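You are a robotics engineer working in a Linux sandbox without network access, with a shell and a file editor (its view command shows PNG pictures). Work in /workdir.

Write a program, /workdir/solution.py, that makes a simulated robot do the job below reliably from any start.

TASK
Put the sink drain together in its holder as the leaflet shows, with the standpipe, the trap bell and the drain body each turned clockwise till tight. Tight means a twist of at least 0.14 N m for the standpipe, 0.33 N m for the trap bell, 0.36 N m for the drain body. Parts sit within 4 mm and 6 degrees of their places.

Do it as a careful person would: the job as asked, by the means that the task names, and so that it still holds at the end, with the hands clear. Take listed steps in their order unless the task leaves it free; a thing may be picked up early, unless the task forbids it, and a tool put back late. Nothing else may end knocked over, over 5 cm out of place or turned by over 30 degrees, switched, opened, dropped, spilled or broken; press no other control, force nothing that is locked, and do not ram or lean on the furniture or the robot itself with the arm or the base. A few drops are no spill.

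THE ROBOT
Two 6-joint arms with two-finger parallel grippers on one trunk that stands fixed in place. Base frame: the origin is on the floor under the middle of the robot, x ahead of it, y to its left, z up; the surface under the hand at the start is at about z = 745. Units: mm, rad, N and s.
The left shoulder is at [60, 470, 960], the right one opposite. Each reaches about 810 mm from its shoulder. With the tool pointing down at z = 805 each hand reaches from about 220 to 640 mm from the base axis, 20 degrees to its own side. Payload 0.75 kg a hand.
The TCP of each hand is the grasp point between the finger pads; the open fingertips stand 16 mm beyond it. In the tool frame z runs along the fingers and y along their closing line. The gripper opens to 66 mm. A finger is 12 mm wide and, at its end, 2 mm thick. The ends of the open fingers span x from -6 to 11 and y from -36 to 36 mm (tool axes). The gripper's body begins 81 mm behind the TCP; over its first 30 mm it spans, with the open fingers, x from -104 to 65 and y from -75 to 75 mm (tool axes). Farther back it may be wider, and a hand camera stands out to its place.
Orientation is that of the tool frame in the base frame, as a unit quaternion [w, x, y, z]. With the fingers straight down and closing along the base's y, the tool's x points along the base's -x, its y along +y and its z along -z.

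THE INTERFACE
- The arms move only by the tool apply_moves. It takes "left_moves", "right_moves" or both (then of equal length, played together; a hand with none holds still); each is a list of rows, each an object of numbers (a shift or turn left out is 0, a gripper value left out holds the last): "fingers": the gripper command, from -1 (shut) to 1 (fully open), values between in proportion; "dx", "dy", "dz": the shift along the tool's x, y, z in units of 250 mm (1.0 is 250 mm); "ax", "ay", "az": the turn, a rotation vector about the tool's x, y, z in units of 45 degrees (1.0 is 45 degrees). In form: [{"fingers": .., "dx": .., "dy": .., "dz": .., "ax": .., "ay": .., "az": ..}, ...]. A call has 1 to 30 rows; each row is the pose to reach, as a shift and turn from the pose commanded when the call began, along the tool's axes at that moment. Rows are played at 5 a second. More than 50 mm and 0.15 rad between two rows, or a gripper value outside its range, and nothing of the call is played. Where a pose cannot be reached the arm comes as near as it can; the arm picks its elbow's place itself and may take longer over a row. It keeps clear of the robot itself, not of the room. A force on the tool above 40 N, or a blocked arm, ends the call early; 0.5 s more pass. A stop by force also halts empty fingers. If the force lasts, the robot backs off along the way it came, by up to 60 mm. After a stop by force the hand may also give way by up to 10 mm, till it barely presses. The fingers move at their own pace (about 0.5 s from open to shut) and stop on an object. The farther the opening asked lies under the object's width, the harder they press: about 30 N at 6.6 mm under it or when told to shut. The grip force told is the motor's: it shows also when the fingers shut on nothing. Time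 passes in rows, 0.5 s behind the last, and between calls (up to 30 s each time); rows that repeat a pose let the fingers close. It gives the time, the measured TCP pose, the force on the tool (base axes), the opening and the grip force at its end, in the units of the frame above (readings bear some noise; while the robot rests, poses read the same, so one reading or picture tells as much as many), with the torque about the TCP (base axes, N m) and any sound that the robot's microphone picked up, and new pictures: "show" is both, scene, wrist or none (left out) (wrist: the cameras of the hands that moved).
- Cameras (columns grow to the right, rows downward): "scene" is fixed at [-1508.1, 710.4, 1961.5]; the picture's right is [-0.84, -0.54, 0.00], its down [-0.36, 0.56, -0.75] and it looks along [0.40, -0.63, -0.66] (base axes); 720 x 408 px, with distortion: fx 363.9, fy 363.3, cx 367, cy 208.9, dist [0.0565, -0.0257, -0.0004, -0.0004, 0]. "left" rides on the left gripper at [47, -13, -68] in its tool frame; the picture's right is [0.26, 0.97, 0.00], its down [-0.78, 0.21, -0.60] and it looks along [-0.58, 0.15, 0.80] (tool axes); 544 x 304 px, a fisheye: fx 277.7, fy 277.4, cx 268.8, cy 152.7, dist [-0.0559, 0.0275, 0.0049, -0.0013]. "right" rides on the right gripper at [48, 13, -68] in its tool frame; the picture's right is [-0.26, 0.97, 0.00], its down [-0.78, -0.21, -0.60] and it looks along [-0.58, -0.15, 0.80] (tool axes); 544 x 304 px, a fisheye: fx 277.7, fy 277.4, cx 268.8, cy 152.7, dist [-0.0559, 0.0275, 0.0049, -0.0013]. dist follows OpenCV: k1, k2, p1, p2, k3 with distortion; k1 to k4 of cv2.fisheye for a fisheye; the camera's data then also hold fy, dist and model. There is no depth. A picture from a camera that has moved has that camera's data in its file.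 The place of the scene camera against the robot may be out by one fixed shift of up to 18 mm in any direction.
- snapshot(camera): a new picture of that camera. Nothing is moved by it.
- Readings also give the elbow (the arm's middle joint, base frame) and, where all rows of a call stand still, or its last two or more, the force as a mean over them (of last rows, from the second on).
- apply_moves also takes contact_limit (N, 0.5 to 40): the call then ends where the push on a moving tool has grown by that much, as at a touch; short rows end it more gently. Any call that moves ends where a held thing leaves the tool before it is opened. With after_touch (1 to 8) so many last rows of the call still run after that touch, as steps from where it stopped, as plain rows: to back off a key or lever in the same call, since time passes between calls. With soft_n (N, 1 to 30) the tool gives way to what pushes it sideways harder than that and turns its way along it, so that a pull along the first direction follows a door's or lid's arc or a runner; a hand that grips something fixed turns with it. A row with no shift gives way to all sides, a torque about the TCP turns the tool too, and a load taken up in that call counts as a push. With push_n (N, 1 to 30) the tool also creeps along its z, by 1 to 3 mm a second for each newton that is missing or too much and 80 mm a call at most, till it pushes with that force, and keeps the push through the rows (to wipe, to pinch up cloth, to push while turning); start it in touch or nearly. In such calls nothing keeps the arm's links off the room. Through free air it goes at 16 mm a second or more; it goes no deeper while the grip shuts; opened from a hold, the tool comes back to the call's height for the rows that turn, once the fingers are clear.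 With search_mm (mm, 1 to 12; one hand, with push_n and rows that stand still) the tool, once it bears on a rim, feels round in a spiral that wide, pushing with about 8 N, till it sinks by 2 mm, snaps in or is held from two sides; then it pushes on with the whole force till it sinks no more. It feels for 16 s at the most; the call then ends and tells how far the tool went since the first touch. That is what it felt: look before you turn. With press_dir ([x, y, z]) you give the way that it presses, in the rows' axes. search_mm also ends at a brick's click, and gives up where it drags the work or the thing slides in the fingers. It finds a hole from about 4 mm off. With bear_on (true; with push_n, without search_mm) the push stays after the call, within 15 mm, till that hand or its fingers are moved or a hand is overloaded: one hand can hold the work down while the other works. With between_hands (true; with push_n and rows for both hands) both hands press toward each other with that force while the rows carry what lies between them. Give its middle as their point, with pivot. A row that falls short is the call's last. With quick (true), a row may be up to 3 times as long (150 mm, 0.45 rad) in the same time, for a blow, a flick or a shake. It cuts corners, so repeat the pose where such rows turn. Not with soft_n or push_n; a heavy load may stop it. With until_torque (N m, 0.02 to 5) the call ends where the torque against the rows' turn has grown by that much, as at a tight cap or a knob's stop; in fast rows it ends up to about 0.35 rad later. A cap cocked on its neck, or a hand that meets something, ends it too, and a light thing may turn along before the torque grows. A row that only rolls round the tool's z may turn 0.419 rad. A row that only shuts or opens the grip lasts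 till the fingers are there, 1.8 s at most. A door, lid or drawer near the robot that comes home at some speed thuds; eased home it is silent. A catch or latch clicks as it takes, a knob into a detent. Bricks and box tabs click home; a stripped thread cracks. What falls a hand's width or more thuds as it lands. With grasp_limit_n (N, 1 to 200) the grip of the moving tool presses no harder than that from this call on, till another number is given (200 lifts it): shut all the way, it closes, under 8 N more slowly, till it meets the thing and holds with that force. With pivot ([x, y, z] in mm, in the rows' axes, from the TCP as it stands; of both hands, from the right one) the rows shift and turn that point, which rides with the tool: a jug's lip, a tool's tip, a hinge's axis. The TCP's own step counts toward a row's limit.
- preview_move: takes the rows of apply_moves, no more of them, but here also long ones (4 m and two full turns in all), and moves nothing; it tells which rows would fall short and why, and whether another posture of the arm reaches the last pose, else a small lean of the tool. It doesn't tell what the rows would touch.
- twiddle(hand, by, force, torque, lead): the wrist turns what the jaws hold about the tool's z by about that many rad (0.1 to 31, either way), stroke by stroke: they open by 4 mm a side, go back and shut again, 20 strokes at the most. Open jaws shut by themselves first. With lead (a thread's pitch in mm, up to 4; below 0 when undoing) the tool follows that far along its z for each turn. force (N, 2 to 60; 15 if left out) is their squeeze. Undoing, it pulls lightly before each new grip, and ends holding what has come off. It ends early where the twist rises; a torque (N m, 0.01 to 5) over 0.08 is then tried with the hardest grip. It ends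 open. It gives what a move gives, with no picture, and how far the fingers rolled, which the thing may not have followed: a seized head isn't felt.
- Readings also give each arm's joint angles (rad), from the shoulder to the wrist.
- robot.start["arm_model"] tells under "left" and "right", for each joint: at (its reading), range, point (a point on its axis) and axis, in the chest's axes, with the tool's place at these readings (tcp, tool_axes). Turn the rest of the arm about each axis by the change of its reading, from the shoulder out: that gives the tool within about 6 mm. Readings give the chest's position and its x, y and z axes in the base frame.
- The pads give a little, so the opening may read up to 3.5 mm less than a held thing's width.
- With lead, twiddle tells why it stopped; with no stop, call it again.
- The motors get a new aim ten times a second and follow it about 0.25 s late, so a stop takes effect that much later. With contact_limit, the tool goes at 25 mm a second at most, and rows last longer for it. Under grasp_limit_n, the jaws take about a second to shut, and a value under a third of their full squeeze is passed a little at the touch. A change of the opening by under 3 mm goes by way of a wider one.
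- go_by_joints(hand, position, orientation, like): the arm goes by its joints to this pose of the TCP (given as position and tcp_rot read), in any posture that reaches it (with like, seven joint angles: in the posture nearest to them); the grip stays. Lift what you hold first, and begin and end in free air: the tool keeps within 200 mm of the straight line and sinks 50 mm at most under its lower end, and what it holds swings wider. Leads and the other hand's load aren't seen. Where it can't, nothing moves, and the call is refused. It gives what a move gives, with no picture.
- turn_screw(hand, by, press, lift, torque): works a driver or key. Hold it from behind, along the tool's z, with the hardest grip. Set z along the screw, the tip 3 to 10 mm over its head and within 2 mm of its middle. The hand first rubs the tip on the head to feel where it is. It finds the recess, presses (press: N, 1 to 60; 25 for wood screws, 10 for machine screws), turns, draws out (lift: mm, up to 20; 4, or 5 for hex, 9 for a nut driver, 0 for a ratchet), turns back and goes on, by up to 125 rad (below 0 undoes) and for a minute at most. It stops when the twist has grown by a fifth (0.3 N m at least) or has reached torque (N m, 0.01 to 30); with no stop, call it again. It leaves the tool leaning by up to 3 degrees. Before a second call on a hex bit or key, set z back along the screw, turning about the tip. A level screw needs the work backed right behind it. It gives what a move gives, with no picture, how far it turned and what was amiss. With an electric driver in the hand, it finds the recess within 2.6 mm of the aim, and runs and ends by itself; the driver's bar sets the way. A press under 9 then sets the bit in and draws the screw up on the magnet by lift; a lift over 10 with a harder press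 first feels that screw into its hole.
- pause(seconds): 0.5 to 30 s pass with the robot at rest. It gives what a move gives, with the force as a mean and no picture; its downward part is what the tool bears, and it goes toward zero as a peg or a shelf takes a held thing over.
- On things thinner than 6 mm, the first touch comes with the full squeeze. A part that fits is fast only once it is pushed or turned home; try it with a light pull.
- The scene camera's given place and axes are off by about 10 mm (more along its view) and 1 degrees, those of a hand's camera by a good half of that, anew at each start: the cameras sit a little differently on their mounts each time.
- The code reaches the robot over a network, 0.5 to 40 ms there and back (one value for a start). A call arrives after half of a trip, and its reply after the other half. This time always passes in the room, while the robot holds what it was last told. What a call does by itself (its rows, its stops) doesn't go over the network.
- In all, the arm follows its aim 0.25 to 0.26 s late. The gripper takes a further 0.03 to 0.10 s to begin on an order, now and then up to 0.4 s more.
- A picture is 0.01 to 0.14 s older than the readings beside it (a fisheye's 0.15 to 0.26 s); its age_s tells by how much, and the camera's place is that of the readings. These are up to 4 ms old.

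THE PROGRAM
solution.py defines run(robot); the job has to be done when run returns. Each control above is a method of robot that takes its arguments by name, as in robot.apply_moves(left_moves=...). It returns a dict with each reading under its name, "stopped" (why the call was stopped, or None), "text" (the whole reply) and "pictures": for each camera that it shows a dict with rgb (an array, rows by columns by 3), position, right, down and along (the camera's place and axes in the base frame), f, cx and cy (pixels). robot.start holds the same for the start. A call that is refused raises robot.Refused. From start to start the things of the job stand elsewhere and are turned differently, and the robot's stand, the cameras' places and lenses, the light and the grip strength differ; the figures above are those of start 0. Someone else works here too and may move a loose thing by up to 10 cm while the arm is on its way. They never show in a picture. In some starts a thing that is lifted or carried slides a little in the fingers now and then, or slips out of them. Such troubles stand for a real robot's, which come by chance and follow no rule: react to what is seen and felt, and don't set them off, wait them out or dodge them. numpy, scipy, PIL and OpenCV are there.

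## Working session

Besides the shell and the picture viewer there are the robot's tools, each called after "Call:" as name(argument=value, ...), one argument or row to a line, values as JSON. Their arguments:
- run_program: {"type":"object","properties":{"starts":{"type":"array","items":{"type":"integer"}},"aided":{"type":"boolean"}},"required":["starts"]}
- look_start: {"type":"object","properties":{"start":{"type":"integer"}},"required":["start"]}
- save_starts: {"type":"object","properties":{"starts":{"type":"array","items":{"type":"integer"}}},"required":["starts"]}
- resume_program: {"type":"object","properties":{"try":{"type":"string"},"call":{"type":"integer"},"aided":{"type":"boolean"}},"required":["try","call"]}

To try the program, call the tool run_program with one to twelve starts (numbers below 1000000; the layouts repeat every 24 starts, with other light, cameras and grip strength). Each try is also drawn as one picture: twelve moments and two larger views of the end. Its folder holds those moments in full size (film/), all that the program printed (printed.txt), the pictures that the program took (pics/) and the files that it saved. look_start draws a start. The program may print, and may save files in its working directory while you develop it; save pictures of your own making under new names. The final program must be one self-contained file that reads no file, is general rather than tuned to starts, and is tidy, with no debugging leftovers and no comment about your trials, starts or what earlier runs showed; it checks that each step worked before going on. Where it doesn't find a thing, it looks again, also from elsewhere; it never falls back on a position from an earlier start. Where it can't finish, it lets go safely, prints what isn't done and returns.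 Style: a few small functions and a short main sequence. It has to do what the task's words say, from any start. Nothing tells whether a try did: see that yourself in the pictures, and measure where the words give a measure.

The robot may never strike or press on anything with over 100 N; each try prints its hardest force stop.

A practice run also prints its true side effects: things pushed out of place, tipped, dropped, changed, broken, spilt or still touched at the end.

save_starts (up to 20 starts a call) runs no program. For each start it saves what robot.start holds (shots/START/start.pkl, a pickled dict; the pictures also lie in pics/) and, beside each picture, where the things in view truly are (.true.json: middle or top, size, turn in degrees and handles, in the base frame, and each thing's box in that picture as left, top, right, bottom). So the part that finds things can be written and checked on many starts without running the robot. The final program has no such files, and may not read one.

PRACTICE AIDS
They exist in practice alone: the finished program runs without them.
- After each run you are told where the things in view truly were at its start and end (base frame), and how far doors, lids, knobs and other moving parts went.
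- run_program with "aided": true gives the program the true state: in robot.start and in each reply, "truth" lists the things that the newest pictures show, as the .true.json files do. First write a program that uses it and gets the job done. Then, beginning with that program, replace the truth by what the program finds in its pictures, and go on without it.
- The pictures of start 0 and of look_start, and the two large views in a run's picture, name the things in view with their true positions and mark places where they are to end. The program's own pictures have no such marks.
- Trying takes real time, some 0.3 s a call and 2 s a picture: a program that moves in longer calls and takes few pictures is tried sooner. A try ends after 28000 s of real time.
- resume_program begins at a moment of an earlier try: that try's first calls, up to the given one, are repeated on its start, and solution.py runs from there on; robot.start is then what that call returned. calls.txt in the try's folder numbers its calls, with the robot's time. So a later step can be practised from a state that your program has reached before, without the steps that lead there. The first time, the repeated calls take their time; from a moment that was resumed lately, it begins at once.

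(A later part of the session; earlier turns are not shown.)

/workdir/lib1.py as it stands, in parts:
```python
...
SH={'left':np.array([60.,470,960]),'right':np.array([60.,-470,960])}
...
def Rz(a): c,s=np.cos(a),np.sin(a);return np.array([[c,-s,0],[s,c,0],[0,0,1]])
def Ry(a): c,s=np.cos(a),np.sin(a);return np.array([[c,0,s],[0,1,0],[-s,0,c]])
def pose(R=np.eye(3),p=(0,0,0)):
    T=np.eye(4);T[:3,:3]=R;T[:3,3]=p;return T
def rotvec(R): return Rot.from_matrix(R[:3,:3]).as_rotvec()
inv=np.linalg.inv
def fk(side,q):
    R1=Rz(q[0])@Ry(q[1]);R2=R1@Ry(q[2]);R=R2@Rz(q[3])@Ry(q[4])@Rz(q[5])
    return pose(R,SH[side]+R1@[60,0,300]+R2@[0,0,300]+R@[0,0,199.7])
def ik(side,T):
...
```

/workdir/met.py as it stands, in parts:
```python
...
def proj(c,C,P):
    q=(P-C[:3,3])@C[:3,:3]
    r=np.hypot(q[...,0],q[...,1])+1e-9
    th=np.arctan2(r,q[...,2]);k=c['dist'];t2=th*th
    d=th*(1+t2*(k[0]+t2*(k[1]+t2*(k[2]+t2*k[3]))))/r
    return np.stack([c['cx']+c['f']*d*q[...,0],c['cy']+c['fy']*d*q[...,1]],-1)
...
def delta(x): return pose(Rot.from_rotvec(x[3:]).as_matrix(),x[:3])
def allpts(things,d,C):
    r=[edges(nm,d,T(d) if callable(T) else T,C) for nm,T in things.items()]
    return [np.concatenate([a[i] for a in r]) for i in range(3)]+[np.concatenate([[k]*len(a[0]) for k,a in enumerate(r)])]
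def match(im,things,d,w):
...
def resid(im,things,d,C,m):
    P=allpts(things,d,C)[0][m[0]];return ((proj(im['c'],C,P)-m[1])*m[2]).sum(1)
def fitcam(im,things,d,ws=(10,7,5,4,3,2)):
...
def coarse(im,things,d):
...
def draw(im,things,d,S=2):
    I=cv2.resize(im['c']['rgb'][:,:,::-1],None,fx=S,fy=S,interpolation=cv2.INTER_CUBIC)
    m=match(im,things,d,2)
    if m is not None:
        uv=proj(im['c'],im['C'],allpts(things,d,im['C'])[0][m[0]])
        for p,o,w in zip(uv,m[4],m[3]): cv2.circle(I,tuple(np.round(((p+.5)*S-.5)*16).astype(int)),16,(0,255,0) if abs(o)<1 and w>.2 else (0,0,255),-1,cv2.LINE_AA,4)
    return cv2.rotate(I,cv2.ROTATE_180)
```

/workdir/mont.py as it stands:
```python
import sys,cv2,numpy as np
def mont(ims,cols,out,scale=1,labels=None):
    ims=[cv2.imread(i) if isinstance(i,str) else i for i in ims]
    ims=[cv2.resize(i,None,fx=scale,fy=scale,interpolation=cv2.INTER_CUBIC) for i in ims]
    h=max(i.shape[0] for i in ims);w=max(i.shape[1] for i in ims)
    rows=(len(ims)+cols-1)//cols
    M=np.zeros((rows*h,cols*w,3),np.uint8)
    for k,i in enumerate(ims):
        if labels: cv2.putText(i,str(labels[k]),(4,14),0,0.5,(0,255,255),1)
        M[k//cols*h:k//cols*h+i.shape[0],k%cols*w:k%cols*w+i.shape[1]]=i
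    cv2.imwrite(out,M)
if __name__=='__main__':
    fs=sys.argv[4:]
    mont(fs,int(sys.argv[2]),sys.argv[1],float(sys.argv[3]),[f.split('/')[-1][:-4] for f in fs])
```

View /workdir/v/a.png

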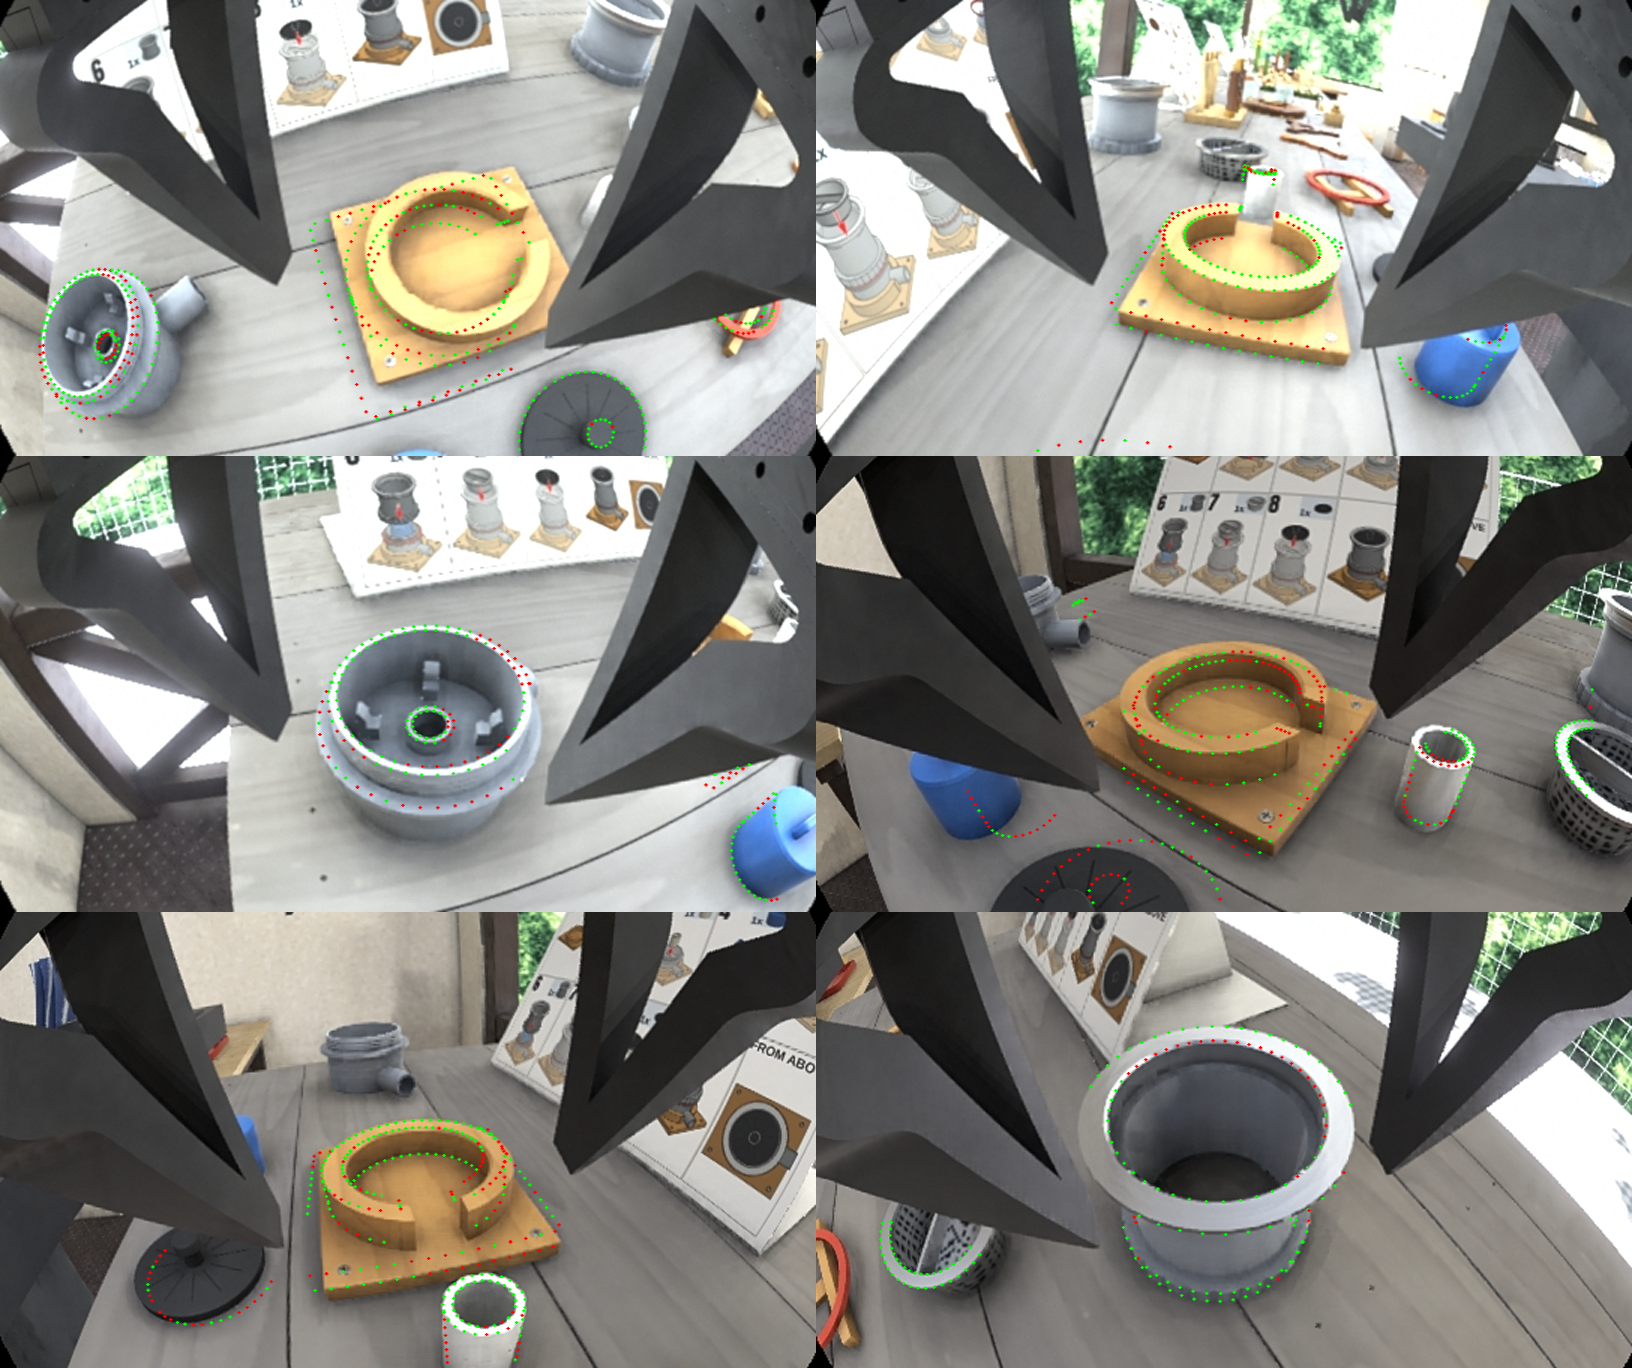

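```bash
cd /workdir; cat > met2.py <<'E'
from met import *
data=pickle.load(open('met.pkl','rb'))
for s,(th,ims) in data.items():
    parts={k:v for k,v in th.items() if k!='holder'}
    good=[]
    for im in ims:
        if im['name']!='holder': continue
        im['C']=im['C0'].copy();im['fit']=0;im['n']=0;coarse(im,parts,D);fitcam(im,parts,D)
        if im['fit']>.62 and im['n']>90: good.append(im)
    best=[]
    G=np.arange(-30,31,2.);X,Y=np.meshgrid(G,G);off=np.c_[X.ravel(),Y.ravel(),0*X.ravel()]
    for yaw in np.arange(-10,11,1.5):
        T=th['holder']@pose(Rz(np.radians(yaw)));tot=0
        for im in good:
            m=match(im,{'holder':T},D,2)
            if m is None: continue
            P=allpts({'holder':T},D,im['C'])[0][m[0]];n=m[2]
            I=cv2.GaussianBlur(im['img'],(0,0),1.5);gx=cv2.Sobel(I,-1,1,0)/8;gy=cv2.Sobel(I,-1,0,1)/8
            uv=proj(im['c'],im['C'],P+off[:,None]).astype(np.float32)
            a,b=cv2.remap(gx,uv,None,1),cv2.remap(gy,uv,None,1)
            sn=np.linalg.norm(a*n[:,0,None]+b*n[:,1,None],axis=2);t=np.linalg.norm(-a*n[:,1,None]+b*n[:,0,None],axis=2)
            tot=tot+((sn-t)/(sn+t+5)).mean(1)
        best.append((tot.max()/len(good),yaw,*off[tot.argmax()]))
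    b=max(best);print(s,len(good),b)
    th['holder']=pose(p=b[2:])@th['holder']@pose(Rz(np.radians(b[1])))
    for im in ims:
        im['C']=im['C0'].copy();coarse(im,th,D);fitcam(im,th,D)
    print(s,np.array([im.get('fit',0) for im in ims]))
pickle.dump(data,open('met2.pkl','wb'))
E
cat > met3.py <<'E'
from met import *
import sys
data=pickle.load(open('met2.pkl','rb'));d=dict(D)
keys=[k for k in d if k not in('cox','sr','sz','sl','dl','dlz','cfl','cf0','ch','dh','kh','ph','g1','skz')]
for s,(th,ims) in data.items():
    for k in('x','y','a'): d[f'H{s}{k}']=0;keys.append(f'H{s}{k}')
keys.append('cox')
def things(s):
    th=dict(data[s][0]);H=th['holder'];Cp=th['trap cup']
    th['holder']=lambda d:H@pose(Rz(d[f'H{s}a']/100),[d[f'H{s}x'],d[f'H{s}y'],0])
    th['trap cup']=lambda d:Cp@pose(p=[d['cox'],0,0])
    return th
own={'holder':'hH','trap cup':'c','standpipe':'p','trap bell':'b','gasket':'g','drain body':'d','strainer basket':'k','splash guard':'s'}
for w in (5,4,4,3,3,2,2,2):
    A=np.eye(len(keys))*.5;B=np.zeros(len(keys))
    for s in data:
        th=things(s)
        for im in data[s][1]:
            fitcam(im,th,d,(w+2,w,2))
            if im['fit']<.55: continue
            m=match(im,th,d,w);C=im['C'];r=resid(im,th,d,C,m);h=[.1]*3+[1e-3]*3
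            P=allpts(th,d,C)[0][m[0]];f=lambda P,C:((proj(im['c'],C,P)-m[1])*m[2]).sum(1)
            Jc=np.array([(f(P,C@delta(np.eye(6)[i]*h[i]))-r)/h[i] for i in range(6)]).T
            Jd=np.zeros((len(r),len(keys)));idx=allpts(th,d,C)[3]
            for j,k in enumerate(keys):
                for ti,nm in enumerate(th):
                    if k[0] in own[nm] and (m[5]==ti).any() and (k[0]!='H' or k[1]==str(s)):
                        d2={**d,k:d[k]+.05};P2=P.copy();P2[m[5]==ti]=allpts({nm:th[nm]},d2,C)[0][m[0][idx==ti]]
                        Jd[:,j]=np.clip((f(P2,C)-r)/.05,-9,9)
            W=m[3]/(1+(r/(.4*w))**2)**2
            K=np.linalg.solve(Jc.T*W@Jc+np.diag([.02]*3+[300]*3),Jc.T*W)
            Jd=Jd-Jc@(K@Jd);r=r-Jc@(K@r);A+=Jd.T*W@Jd;B+=Jd.T*W@r
    x=-np.linalg.solve(A,B)
    for k,v in zip(keys,x): d[k]+=v*1.3
    print(w,np.mean([im['fit'] for s in data for im in data[s][1]]),flush=True)
print({k:round(float(v),1) for k,v in d.items()})
for s in data:
    th=things(s)
    for im in data[s][1]: fitcam(im,th,d,(4,3,2))
    data[s]=({k:(v(d) if callable(v) else v) for k,v in th.items()},data[s][1])
    H=data[s][0]['holder'];print(H[:3,3],np.degrees(rotvec(H)),np.array([im['fit'] for im in data[s][1]]))
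pickle.dump((d,data),open('met3.pkl','wb'))
th,ims=data[0]
mont([draw(ims[i],th,d,1.5) for i in(0,1,17,21,22,44)],2,'v/a.png')
E
time python3 met2.py
```

```text
0 28 (np.float64(0.44429020948888764), np.float64(0.5), np.float64(8.0), np.float64(-12.0), np.float64(0.0))
0 [0.62 0.7  0.71 0.65 0.69 0.72 0.6  0.58 0.72 0.68 0.62 0.7  0.7  0.67 0.69 0.63 0.69 0.67 0.66 0.63 0.77 0.8  0.8  0.73 0.77 0.82 0.77 0.68 0.71
 0.66 0.76 0.75 0.67 0.85 0.8  0.84 0.8  0.95 0.97 0.83 0.83 0.92 0.83 0.79 0.77 0.74 0.7  0.85]
1 25 (np.float64(0.43643165405888995), np.float64(2.0), np.float64(6.0), np.float64(-10.0), np.float64(0.0))
1 [0.59 0.62 0.86 0.71 0.73 0.85 0.62 0.86 0.61 0.77 0.75 0.75 0.6  0.66 0.67 0.67 0.66 0.66 0.68 0.6  0.69 0.63 0.74 0.75 0.74 0.78 0.82 0.78 0.67
 0.71 0.7  0.71 0.6  0.73 0.75 0.67 0.84 0.91 0.77 0.84 1.   1.   0.98 1.   0.71 0.69 0.67 0.79]
4 21 (np.float64(0.5088074917773859), np.float64(0.5), np.float64(8.0), np.float64(-10.0), np.float64(0.0))
4 [0.68 0.47 0.64 0.57 0.64 0.71 0.56 0.68 0.6  0.66 0.61 0.68 0.71 0.61 0.7  0.71 0.58 0.59 0.57 0.51 0.62 0.72 0.62 0.57 0.72 0.73 0.59 0.59 0.68
 0.6  0.78 0.65 0.74 0.74 0.75 0.68 0.78 0.87 0.93 0.83 0.92 0.87 0.74 0.83 0.62 0.73 0.75 0.63]
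real	4m18.239s
user	4m14.566s
sys	0m5.927s
```

```bash
cd /workdir; time python3 met3.py
```

```text
5 0.7253158
4 0.77381486
4 0.7981011
3 0.8141741
3 0.8236009
2 0.8293447
2 0.83373976
2 0.83665156
{'ha': 77.8, 'hb': 75.1, 'hp': 11.0, 'hro': 62.0, 'hri': 47.9, 'hz': 33.4, 'hs': 14.6, 'hf': 9.8, 'cr': 44.9, 'cf': 54.6, 'cf0': 48.0, 'cf1': 50.9, 'ct': 45.7, 'ci': 42.9, 'ch': 66.0, 'cn': 10.9, 'cni': 8.9, 'cnz': 41.2, 'cfl': 30.0, 'cox': -8.3, 'sr': 13.0, 'sz': 15.0, 'sl': 82.0, 'pr': 16.4, 'pi': 12.2, 'ph': 44.0, 'pb': 16.2, 'br': 28.4, 'bh': 43.4, 'gro': 54.3, 'gri': 46.9, 'g1': 17.0, 'do': 60.1, 'di': 48.4, 'dh': 95.0, 'db': 46.2, 'dn': 54.9, 'dn1': 14.6, 'dl': 44.0, 'dlz': 83.0, 'ko': 46.1, 'ki': 37.7, 'kh': 36.0, 'sg': 45.4, 'sh': 7.2, 'sk': 9.3, 'skz': 27.0, 'H0x': -2.2, 'H0y': 1.0, 'H0a': -0.8, 'H1x': -0.4, 'H1y': 3.1, 'H1a': -3.4, 'H4x': -0.4, 'H4y': 1.2, 'H4a': -0.8}
[439.97  -9.79 745.  ] [  0.     0.   -89.97] [0.73 0.85 0.79 0.8  0.84 0.82 0.85 0.76 0.8  0.82 0.73 0.86 0.86 0.79 0.81 0.76 0.78 0.83 0.74 0.62 0.86 0.95 0.88 0.86 0.89 0.91 0.87 0.81 0.87
 0.77 0.91 0.91 0.88 0.94 0.91 0.9  0.92 0.94 0.96 0.88 0.93 0.94 0.83 0.92 0.93 0.91 0.96 0.91]
[540.08 -59.47 745.  ] [  0.     0.   -89.97] [0.67 0.64 0.93 0.79 0.88 0.96 0.7  0.92 0.65 0.88 0.84 0.74 0.71 0.83 0.83 0.77 0.64 0.65 0.85 0.79 0.81 0.76 0.87 0.89 0.89 0.88 0.91 0.9  0.8
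 0.9  0.88 0.85 0.8  0.85 0.87 0.89 0.87 0.94 0.86 0.9  1.   1.   0.97 1.   0.71 0.9  0.9  0.92]
[440.16  -9.57 745.  ] [  0.     0.   -89.95] [0.84 0.76 0.76 0.79 0.8  0.88 0.78 0.84 0.83 0.85 0.75 0.86 0.86 0.79 0.92 0.83 0.77 0.77 0.74 0.59 0.75 0.85 0.75 0.75 0.81 0.8  0.72 0.78 0.8
 0.77 0.87 0.8  0.87 0.81 0.86 0.81 0.87 0.9  0.93 0.87 0.92 0.88 0.96 0.83 0.8  0.85 0.85 0.86]
real	1m13.966s
user	1m13.317s
sys	0m0.816s
```

View /workdir/v/a.png

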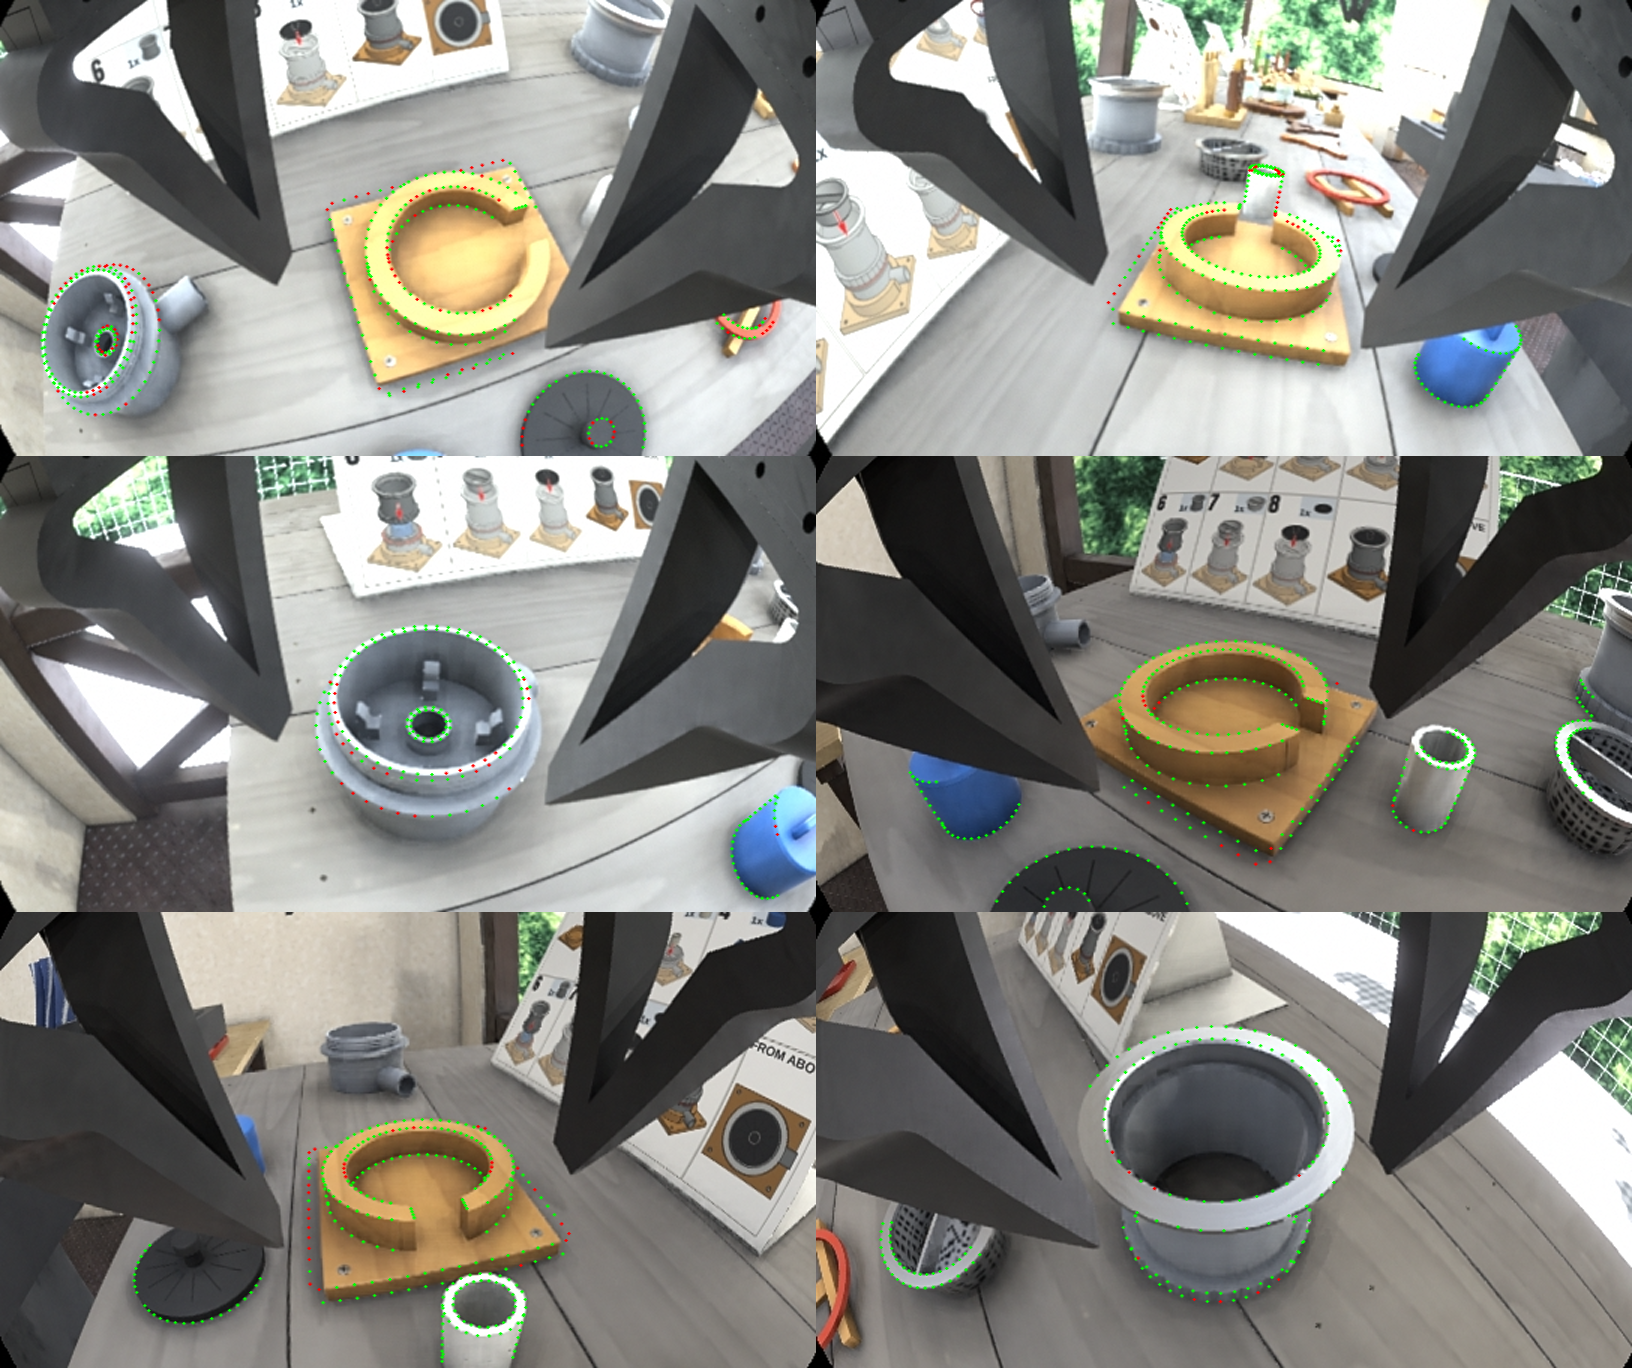

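```bash
cd /workdir; sed -i "s/^data=pickle.load(open('met2.pkl','rb'));d=dict(D)/d,data=pickle.load(open('met3.pkl','rb'));d.update(hb=70,cox=-5.7,hp=10,hf=10)/; s/pickle.dump((d,data),open('met3.pkl'/pickle.dump((d,data),open('met4.pkl'/; s/            fitcam(im,th,d,(w+2,w,2))/            fitcam(im,th,d,(8,6,w+2,w,2))/" met3.py; time python3 met3.py
cat > err1.py <<'E'
from met import *
d,data=pickle.load(open('met4.pkl','rb'))
from scipy.optimize import least_squares
for s,(th,ims) in data.items():
  for side in('left','right'):
    M=[im for im in ims if im['side']==side and im['fit']>.75 and im['n']>120]
    X=inv(fk(side,M[0]['q']))@M[0]['C0']
    E=[]
    for im in M:
        T0=im['C0']@inv(X);T=im['C']@inv(X);im['T0']=T0
        q=ik(side,T0);im['qq']=q if q is not None else im['q']
        E.append(np.r_[T[:3,3]-T0[:3,3],np.degrees(rotvec(T@inv(T0)))])
    print(s,side,len(M),'raw mean',np.mean(E,0),'sd',np.std(E,0))
    def res(x):
        R=[]
        for im in M:
            q=im['qq'];C=fk(side,q+x[:6]*.01)@X@delta(x[6:12]*[1,1,1,.01,.01,.01])
            A=inv(C@pose(p=[0,0,150]))@im['C']@pose(p=[0,0,150]);R.append(np.r_[A[:3,3],rotvec(A)*200])
        return np.r_[np.ravel(R),x[6:9]/10,x[9:12]/2]
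    r=least_squares(res,np.zeros(12),loss='soft_l1');R=r.fun[:-6].reshape(-1,6)
    print('   dq deg',np.degrees(r.x[:6]*.01),'mount',r.x[6:9],np.degrees(r.x[9:]*.01),'res',R.std(0)*[1,1,1,.286,.286,.286])
E
python3 err1.py
```

```text
5 0.8333885
4 0.8859934
4 0.8940898
3 0.8950009
3 0.9001391
2 0.90150857
2 0.90786076
2 0.90963364
{'ha': 77.9, 'hb': 67.9, 'hp': 10.9, 'hro': 62.0, 'hri': 48.0, 'hz': 33.5, 'hs': 14.6, 'hf': 9.9, 'cr': 45.8, 'cf': 54.2, 'cf0': 48.0, 'cf1': 49.8, 'ct': 44.8, 'ci': 41.8, 'ch': 66.0, 'cn': 10.9, 'cni': 8.6, 'cnz': 40.9, 'cfl': 30.0, 'cox': -6.8, 'sr': 13.0, 'sz': 15.0, 'sl': 82.0, 'pr': 16.4, 'pi': 12.2, 'ph': 44.0, 'pb': 16.2, 'br': 28.4, 'bh': 43.3, 'gro': 54.3, 'gri': 46.9, 'g1': 17.0, 'do': 60.0, 'di': 48.4, 'dh': 95.0, 'db': 46.2, 'dn': 54.9, 'dn1': 14.6, 'dl': 44.0, 'dlz': 83.0, 'ko': 46.1, 'ki': 37.7, 'kh': 36.0, 'sg': 45.3, 'sh': 7.3, 'sk': 9.3, 'skz': 27.0, 'H0x': -0.1, 'H0y': -0.0, 'H0a': 0.0, 'H1x': -0.0, 'H1y': 0.0, 'H1a': 0.0, 'H4x': 0.0, 'H4y': -0.0, 'H4a': 0.0}
[439.94  -9.72 745.  ] [  0.     0.   -89.94] [0.91 0.88 0.92 0.88 0.89 0.89 0.91 0.91 0.93 0.88 0.86 0.93 0.87 0.85 0.88 0.94 0.95 0.96 0.94 0.96 0.91 0.97 0.95 0.93 0.93 0.95 0.95 0.9  0.93
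 0.87 0.94 0.93 0.97 0.96 0.93 0.94 0.98 0.96 0.96 0.94 0.93 0.94 0.83 0.91 0.93 0.9  0.95 0.91]
[540.09 -59.47 745.  ] [  0.     0.   -89.95] [0.89 0.9  0.95 0.88 0.95 0.98 0.95 0.95 0.89 0.95 0.94 0.91 0.94 0.92 0.91 0.92 0.95 0.95 0.94 0.94 0.85 0.86 0.95 0.93 0.94 0.94 0.95 0.94 0.86
 0.96 0.91 0.87 0.85 0.9  0.94 0.92 0.94 0.97 0.9  0.94 1.   1.   0.97 1.   0.93 0.92 0.91 0.94]
[440.12  -9.62 745.  ] [  0.     0.   -89.94] [0.91 0.88 0.89 0.9  0.91 0.9  0.87 0.92 0.88 0.92 0.93 0.9  0.91 0.9  0.96 0.9  0.92 0.92 0.93 0.93 0.78 0.88 0.81 0.75 0.88 0.85 0.77 0.8  0.81
 0.78 0.91 0.83 0.93 0.85 0.91 0.85 0.91 0.9  0.93 0.93 0.93 0.9  0.96 0.86 0.81 0.87 0.84 0.85]
0 left 20 raw mean [ 0.97  1.98  4.01 -0.11  0.79  0.02] sd [0.63 1.62 1.14 0.64 0.64 0.5 ]
   dq deg [ 0.65 -0.06  0.28 -1.71  0.09  1.45] mount [-0.09  4.54 -2.39] [-0.04  0.63  0.44] res [0.62 0.39 0.46 0.15 0.14 0.11]
0 right 27 raw mean [-0.68  4.45 -6.07 -1.47 -1.5   3.18] sd [3.01 1.68 0.86 0.33 0.56 0.7 ]
   dq deg [ 0.89  0.22 -0.25 -2.42  0.16 -1.42] mount [ 3.78 -2.16  5.63] [-0.32  0.1   0.02] res [0.27 0.25 0.39 0.13 0.24 0.47]
1 left 20 raw mean [ 3.51 -4.01  2.28 -1.59 -0.42 -0.37] sd [1.52 1.58 1.97 0.48 0.75 0.55]
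   dq deg [ 0.45 -0.49  0.58 -1.71 -1.32  1.53] mount [-1.43  1.59  3.13] [-0.27  0.21  0.18] res [0.99 0.57 0.35 0.07 0.1  0.07]
1 right 24 raw mean [-0.47  3.49 -3.56  2.3   0.48 -2.87] sd [1.8  1.21 1.45 0.47 0.5  0.4 ]
   dq deg [-0.35 -0.63  0.49  1.84 -1.46  1.98] mount [-0.35 -5.53  4.04] [0.68 0.14 0.11] res [0.97 1.25 0.81 0.25 0.1  0.12]
4 left 20 raw mean [ 3.77 -5.48 -0.99 -1.94  0.35  2.94] sd [2.39 2.95 2.21 0.42 0.68 0.53]
   dq deg [ 0.61 -0.6   0.91 -2.36 -1.34 -1.39] mount [-2.91  2.53  6.72] [-0.61  0.53  0.42] res [0.91 0.62 0.46 0.07 0.11 0.12]
4 right 27 raw mean [-4.31 -3.89  4.61 -0.85 -0.11  3.49] sd [1.79 4.52 2.03 0.47 0.92 0.85]
   dq deg [-0.09  0.38 -0.59 -0.11  0.8  -3.81] mount [ 1.33 -2.31 -8.93] [ 0.14 -0.48 -0.37] res [0.48 0.43 0.56 0.25 0.5  0.7 ]
real	1m44.602s
user	2m8.708s
sys	0m0.932s
```

```bash
cd /workdir
cat > err2.py <<'E'
from met import *
d,data=pickle.load(open('met4.pkl','rb'))
from scipy.optimize import least_squares
def grav(side,q):
    out=[]
    for i in range(6):
        e=np.eye(6)[i]*1e-4
        def U(q):
            T=fk(side,q);w=T[:3,3]-199.7*T[:3,2];el=(Rz(q[0])@Ry(q[1])@[60,0,300])[2]
            return .9*(T@[-15,0,-110,1])[2]+.6*w[2]+.9*el
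        out.append(-(U(q+e)-U(q))/1e-4*9.81e-3)
    return np.array(out)
for s,(th,ims) in data.items():
  for side in('left','right'):
    M=[im for im in ims if im['side']==side and im['fit']>.75 and im['n']>120]
    X=inv(fk(side,M[0]['q']))@M[0]['C0']
    X=np.mean([inv(fk(side,im['q']))@im['C0'] for im in M],0);U,_,V=np.linalg.svd(X[:3,:3]);X[:3,:3]=U@V
    for im in M:
        q=ik(side,im['C0']@inv(X));im['qq']=q if q is not None else im['q'];im['g']=grav(side,im['qq'])
    G=np.array([im['g'] for im in M]);G0=G.mean(0)*[0,1,1,0,0,0]
    for mode in('grav','gsign','dir','all'):
      def res(x):
        R=[]
        for im in M:
            q=im['qq']+x[:6]*.01
            if mode in('grav','all'): q=q+x[12:18]*.01*(im['g']-G0)
            if mode in('gsign','all'): q=q+x[18:24]*.01*np.tanh(im['g']/.05)*[0,0,0,1,1,1]
            if mode in('dir','all'): q=q+x[24:30]*.01*np.sign(im['dq'])
            C=fk(side,q)@X@delta(x[6:12]*[1,1,1,.01,.01,.01])
            A=inv(C@pose(p=[0,0,150]))@im['C']@pose(p=[0,0,150]);R.append(np.r_[A[:3,3],rotvec(A)*200])
        return np.r_[np.ravel(R),x[6:9]/10,x[9:12]/2,x[12:]*.3]
      r=least_squares(res,np.zeros(30),loss='soft_l1');R=r.fun[:-24].reshape(-1,6)
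      x=np.degrees(r.x*.01)
      print(s,side,mode,'res',R.std(0)*[1,1,1,.286,.286,.286],*([x[12:18],x[21:24],x[24:],r.x[6:9]] if mode=='all' else []))
E
python3 err2.py
```

```text
0 left grav res [0.65 0.23 0.35 0.13 0.14 0.11]
0 left gsign res [0.61 0.38 0.46 0.15 0.14 0.11]
0 left dir res [0.61 0.36 0.46 0.15 0.13 0.11]
0 left all res [0.63 0.27 0.33 0.13 0.14 0.11] [-0.    0.05 -0.02 -0.11  0.02  0.01] [0.02 0.02 0.11] [-0.02 -0.03 -0.03 -0.02 -0.03 -0.03] [-0.17  4.07 -1.87]
0 right grav res [0.24 0.22 0.38 0.11 0.24 0.47]
0 right gsign res [0.27 0.25 0.39 0.13 0.24 0.47]
0 right dir res [0.28 0.25 0.38 0.12 0.24 0.46]
0 right all res [0.24 0.23 0.37 0.11 0.24 0.46] [-0.   -0.   -0.09  0.31 -0.02  0.01] [-0.    0.05  0.12] [-0.01 -0.   -0.01 -0.02 -0.02 -0.04] [ 3.78 -2.26  5.6 ]
1 left grav res [0.92 0.37 0.33 0.1  0.11 0.08]
1 left gsign res [0.99 0.55 0.34 0.08 0.11 0.07]
1 left dir res [0.91 0.45 0.32 0.1  0.11 0.08]
1 left all res [0.87 0.37 0.29 0.1  0.11 0.08] [ 0.    0.02  0.14  0.22 -0.37  0.  ] [-0.02  0.02  0.05] [ 0.   -0.01 -0.03  0.01  0.01  0.01] [-1.36  1.75  3.29]
1 right grav res [0.87 1.21 0.85 0.26 0.1  0.11]
1 right gsign res [0.98 1.25 0.84 0.25 0.1  0.11]
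1 right dir res [0.89 1.26 0.85 0.25 0.1  0.12]
1 right all res [0.82 1.21 0.86 0.26 0.11 0.11] [-0.    0.    0.17  0.21 -0.22 -0.  ] [ 0.02 -0.13 -0.06] [-0.01 -0.01 -0.01 -0.05 -0.01 -0.01] [-0.23 -5.51  4.44]
4 left grav res [0.84 0.24 0.37 0.09 0.12 0.12]
4 left gsign res [0.89 0.6  0.46 0.06 0.11 0.12]
4 left dir res [0.84 0.4  0.41 0.08 0.12 0.11]
4 left all res [0.8  0.24 0.38 0.09 0.12 0.12] [ 0.    0.04 -0.01  0.11 -0.31  0.  ] [0.02 0.05 0.04] [-0.02 -0.01 -0.06 -0.   -0.05  0.  ] [-3.01  2.43  6.91]
4 right grav res [0.46 0.31 0.54 0.24 0.49 0.7 ]
4 right gsign res [0.47 0.48 0.55 0.24 0.5  0.7 ]
4 right dir res [0.49 0.43 0.55 0.24 0.5  0.7 ]
4 right all res [0.43 0.34 0.53 0.23 0.49 0.7 ] [-0.   -0.01 -0.13  0.23  0.23  0.01] [0.07 0.12 0.16] [-0.01  0.01  0.01 -0.    0.01 -0.02] [ 1.45 -2.31 -8.89]
```

```bash
cd /workdir; cat > err3.py <<'E'
exec(open('err2.py').read().split('for s,(th')[0])
for s,side in((4,'right'),(4,'left')):
    th,ims=data[s]
    M=[im for im in ims if im['side']==side and im['fit']>.75 and im['n']>120]
    X=np.mean([inv(fk(side,im['q']))@im['C0'] for im in M],0);U,_,V=np.linalg.svd(X[:3,:3]);X[:3,:3]=U@V
    for im in M:
        q=ik(side,im['C0']@inv(X));im['qq']=q if q is not None else im['q']
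    def res(x):
        R=[]
        for im in M:
            C=fk(side,im['qq']+x[:6]*.01)@X@delta(x[6:12]*[1,1,1,.01,.01,.01])
            A=inv(C@pose(p=[0,0,150]))@im['C']@pose(p=[0,0,150]);R.append(np.r_[C[:3,:3]@A[:3,3],C[:3,:3]@rotvec(A)*200])
        return np.r_[np.ravel(R),x[6:9]/10,x[9:12]/2]
    r=least_squares(res,np.zeros(12),loss='cauchy');R=r.fun[:-6].reshape(-1,6)*[1,1,1,.286,.286,.286]
    for im,e in zip(M,R): print(im['name'][:6],im['n'],im['qq'],e)
E
python3 err3.py
```

```text
holder 339 [ 0.64  0.38  1.78  0.45  0.68 -1.28] [-0.08 -0.39 -0.51  0.13  0.02  0.22]
holder 263 [ 0.97  0.28  1.94 -0.15  0.55  0.26] [ 0.2  -0.53 -0.01  0.05  0.17  0.05]
holder 344 [ 0.55  0.32  1.83  0.55  0.76 -1.35] [-0.15 -0.09 -0.22  0.04  0.09  0.08]
holder 349 [ 0.98  0.57  1.3  -0.04  1.22  0.43] [ 0.06  0.11  0.49 -0.1   0.09 -0.06]
holder 269 [ 0.55  0.11  2.14  0.67  0.63 -1.07] [-0.68  0.21 -0.09 -0.16  0.09 -0.11]
holder 338 [ 0.53  0.37  1.72  0.51  0.88 -1.32] [ 0.14 -0.02 -0.41  0.02  0.04  0.08]
holder 432 [ 0.87  0.68  1.09  0.    1.37 -0.32] [ 0.11 -0.27  0.5   0.03  0.13  0.05]
holder 396 [ 0.83  0.51  1.33  0.05  1.27 -0.32] [ 0.15  0.11  0.38 -0.01  0.13 -0.01]
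holder 452 [ 0.87  0.75  0.88 -0.03  1.58 -0.38] [ 0.59 -0.18  0.95  0.12  0.16  0.09]
holder 314 [ 0.96  0.69  1.11 -0.01  1.36  0.5 ] [ 0.01  0.27  0.65 -0.09  0.12 -0.04]
holder 317 [ 0.6   0.49  1.58  0.41  0.96 -1.11] [ 0.19 -0.1  -0.15  0.08  0.18  0.11]
holder 393 [ 1.06  0.47  1.43 -0.08  1.13  0.83] [ 0.02  0.06  0.46 -0.06  0.23 -0.05]
holder 328 [ 0.97  0.37  1.55 -0.05  1.1   0.28] [-0.1   0.23  0.08 -0.1  -0.09 -0.11]
holder 361 [ 0.98  0.53  1.13 -0.    1.48  0.49] [ 0.35  0.    0.68 -0.05  0.07 -0.02]
holder 286 [ 0.77  0.06  2.26  0.47  0.35 -0.6 ] [-0.38 -0.36 -0.15  0.03  0.13  0.01]
gasket 256 [ 0.71  0.13  2.07 -0.07  1.09 -0.42] [-0.04 -0.6  -0.68  0.01 -0.25  0.04]
gasket 239 [ 0.68  0.08  2.18  0.    0.97 -0.22] [ 0.33 -0.46 -1.05  0.02 -0.12  0.08]
gasket 186 [0.76 0.13 2.09 0.05 1.03 0.79] [ 0.12 -0.28 -0.12 -0.02  0.08  0.01]
gasket 248 [ 0.63  0.09  2.17 -0.03  0.94 -0.76] [ 0.1  -0.85 -0.75  0.1  -0.12  0.08]
strain 130 [ 0.36  0.38  1.7  -0.    1.07  0.6 ] [ 0.54 -0.17 -0.02 -0.   -0.03 -0.01]
strain 123 [0.32 0.44 1.6  0.02 1.2  0.31] [-0.1   0.73 -0.21 -0.09  0.07 -2.63]
strain 178 [ 0.26  0.44  1.65 -0.01  1.13 -0.41] [ 0.37  0.22 -1.06  0.21 -0.28  0.03]
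strain 124 [ 0.37  0.41  1.71 -0.02  1.05  0.67] [-0.18  1.99  1.4   0.43  0.82 -3.81]
drain  254 [ 0.39  0.58  1.23  0.08  1.27 -1.15] [ 0.18  0.37 -0.31  0.15 -0.18 -0.02]
drain  188 [0.59 0.8  0.79 0.06 1.63 1.12] [ 0.6   1.    0.15 -0.28  0.02 -0.01]
drain  284 [0.55 0.68 1.08 0.02 1.49 0.17] [ 0.27  0.67  0.19 -0.28 -0.05 -0.09]
drain  251 [ 0.36  0.54  1.39  0.16  1.12 -1.16] [ 0.25  0.65 -0.46  0.06 -0.11 -0.  ]
holder 438 [-0.94  0.65  0.98 -0.03  1.55 -0.39] [-0.36  0.33 -1.05 -0.1  -0.    0.04]
holder 355 [-0.48  0.48  1.65 -0.59  0.93  1.53] [-0.32  0.35  0.43 -0.03 -0.18 -0.05]
holder 367 [-1.01  0.55  1.26  0.05  1.26 -0.61] [-0.05  0.   -0.46 -0.05  0.08  0.09]
holder 449 [-0.91  0.67  1.1   0.    1.38 -0.05] [-0.49  0.42 -0.58 -0.04 -0.02  0.11]
holder 336 [-0.67  0.36  1.57 -0.17  1.03  1.04] [-0.52 -0.14  0.24  0.06 -0.22  0.03]
holder 360 [-1.16  0.23  1.75  0.22  0.95 -0.9 ] [-0.31 -1.03  0.99  0.13  0.02  0.06]
holder 333 [-1.15  0.63  1.28  0.27  1.1  -1.39] [-0.32  0.8  -0.87  0.09 -0.17 -0.06]
holder 425 [-1.08  0.25  1.88  0.32  0.76 -0.49] [-0.18 -0.96  0.5   0.08 -0.07  0.03]
holder 374 [-0.97  0.48  1.54  0.03  0.9  -0.48] [ 0.12 -0.11 -0.66 -0.04 -0.08 -0.01]
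holder 330 [-1.21  0.4   1.62  0.33  0.95 -1.22] [ 0.21 -0.09  0.12 -0.01  0.09 -0.04]
holder 504 [-0.86  0.19  1.82 -0.01  0.89  0.24] [-0.15 -0.94  0.44  0.05 -0.15  0.03]
holder 300 [-0.99  0.78  0.87 -0.    1.51 -0.89] [-0.44  0.92 -0.97 -0.04  0.1   0.03]
holder 330 [-0.57  0.59  1.44 -0.43  1.    1.49] [-0.88  0.11 -0.24  0.11 -0.48  0.05]
holder 420 [-0.8   0.55  1.14 -0.01  1.49  0.56] [-0.64 -0.11 -0.52  0.04 -0.09  0.03]
holder 386 [-1.01  0.7   0.8  -0.03  1.68 -0.85] [-0.19  0.87 -0.47 -0.13  0.01  0.1 ]
holder 330 [-0.94  0.11  1.95 -0.04  0.76 -0.27] [ 0.37 -1.2   0.7   0.06 -0.01  0.04]
trap c 214 [-0.4   0.47  1.48 -0.05  1.17  0.84] [ 0.02  1.63  0.27 -0.11  0.08 -0.08]
trap c 261 [-0.53  0.34  1.75  0.05  0.92 -0.08] [ 0.44  1.39  0.64 -0.11  0.04 -0.03]
trap c 279 [-0.44  0.26  1.96 -0.15  0.67  0.18] [ 0.48  1.43  1.05 -0.15  0.01 -0.07]
trap c 277 [-0.47  0.4   1.58 -0.03  1.12  0.1 ] [ 0.35  1.78  0.5  -0.2   0.02 -0.05]
```

```bash
cd /workdir
cat > fing.py <<'E'
from met import *
d,data=pickle.load(open('met4.pkl','rb'))
out=[]
for s,side,mt,mr in((0,'left',[-0.09,4.54,-2.39],[-0.04,0.63,0.44]),):
    M=[im for im in data[s][1] if im['side']==side]
    X=np.mean([inv(fk(side,im['q']))@im['C0'] for im in M],0);U,_,V=np.linalg.svd(X[:3,:3]);X[:3,:3]=U@V
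    X=X@delta(np.r_[mt,np.radians(mr)]);print(X)
    I=np.median([im['c']['rgb'] for im in M],0).astype(np.float32);I=(255*(I/255)**.6).astype(np.uint8);c=M[0]['c']
    for y in(33,-33):
        x,z=np.meshgrid(np.arange(-40,40,.2),np.arange(-90,30,.2))
        uv=proj(c,X,np.stack([x,0*x+y,z],-1)).astype(np.float32);R=cv2.remap(I,uv,None,1)[:,:,::-1].copy()
        for a in range(-40,40,10): cv2.line(R,((a+40)*5,0),((a+40)*5,600),(0,255,0) if a==0 else (0,120,0),1)
        for a in range(-90,30,10): cv2.line(R,(0,(a+90)*5),(400,(a+90)*5),(0,255,0) if a==0 else (0,120,0),1)
        out.append(R)
    y,z=np.meshgrid(np.arange(-80,80,.2),np.arange(-90,30,.2))
    uv=proj(c,X,np.stack([6+(16-z)*.12,y,z],-1)).astype(np.float32);R=cv2.remap(I,uv,None,1)[:,:,::-1].copy()
    for a in range(-80,80,10): cv2.line(R,((a+80)*5,0),((a+80)*5,600),(0,255,0) if a==0 else (0,120,0),1)
    for a in range(-90,30,10): cv2.line(R,(0,(a+90)*5),(800,(a+90)*5),(0,255,0) if a==0 else (0,120,0),1)
    out.append(R)
cv2.imwrite('v/a.png',np.hstack(out))
for side in('left','right'):
  for s in data:
    M=[im for im in data[s][1] if im['side']==side]
    E=np.array([im['cmd']-im['q'] for im in M])*1000;Dq=np.array([im['dq'] for im in M]);r=np.array([np.linalg.norm((fk(side,im['q'])@[0,0,-150,1])[:2]-SH[side][:2]) for im in M])
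    o=[]
    for i in(1,2):
        k=abs(Dq[:,i])>.02;sg=np.sign(Dq[k,i]);A=np.c_[1+0*sg,(r[k]-550)/100,sg,sg*(r[k]-550)/100];x=np.linalg.lstsq(A,E[k,i])[0];o+=[x,np.std(A@x-E[k,i]).round(1)]
    print(side,s,*o)
E
python3 fing.py
```

```text
[[  0.26  -0.78  -0.57  45.03]
 [  0.97   0.2    0.16 -12.1 ]
 [ -0.01  -0.6    0.8  -72.88]
 [  0.     0.     0.     1.  ]]
left 0 [-28.09  -4.16  22.73   3.67] 1.3 [-8.82 -3.15  7.01  0.14] 2.4
left 1 [-30.5   -3.16  16.68  -2.83] 3.9 [-0.21  0.54  3.25 -4.95] 7.8
left 4 [-27.28  -4.17  16.93   0.83] 1.9 [-9.99 -3.08  0.18 -3.77] 3.4
right 0 [-29.07  -4.65  23.74   3.39] 2.6 [-5.82 -1.89 10.02  1.52] 4.2
right 1 [-32.43  -7.95  18.06   0.09] 11.8 [-0.1   3.02  0.31 -4.37] 21.4
right 4 [-29.23  -6.7   21.76   2.29] 3.3 [-6.2  -0.84  7.68  1.07] 5.1
```

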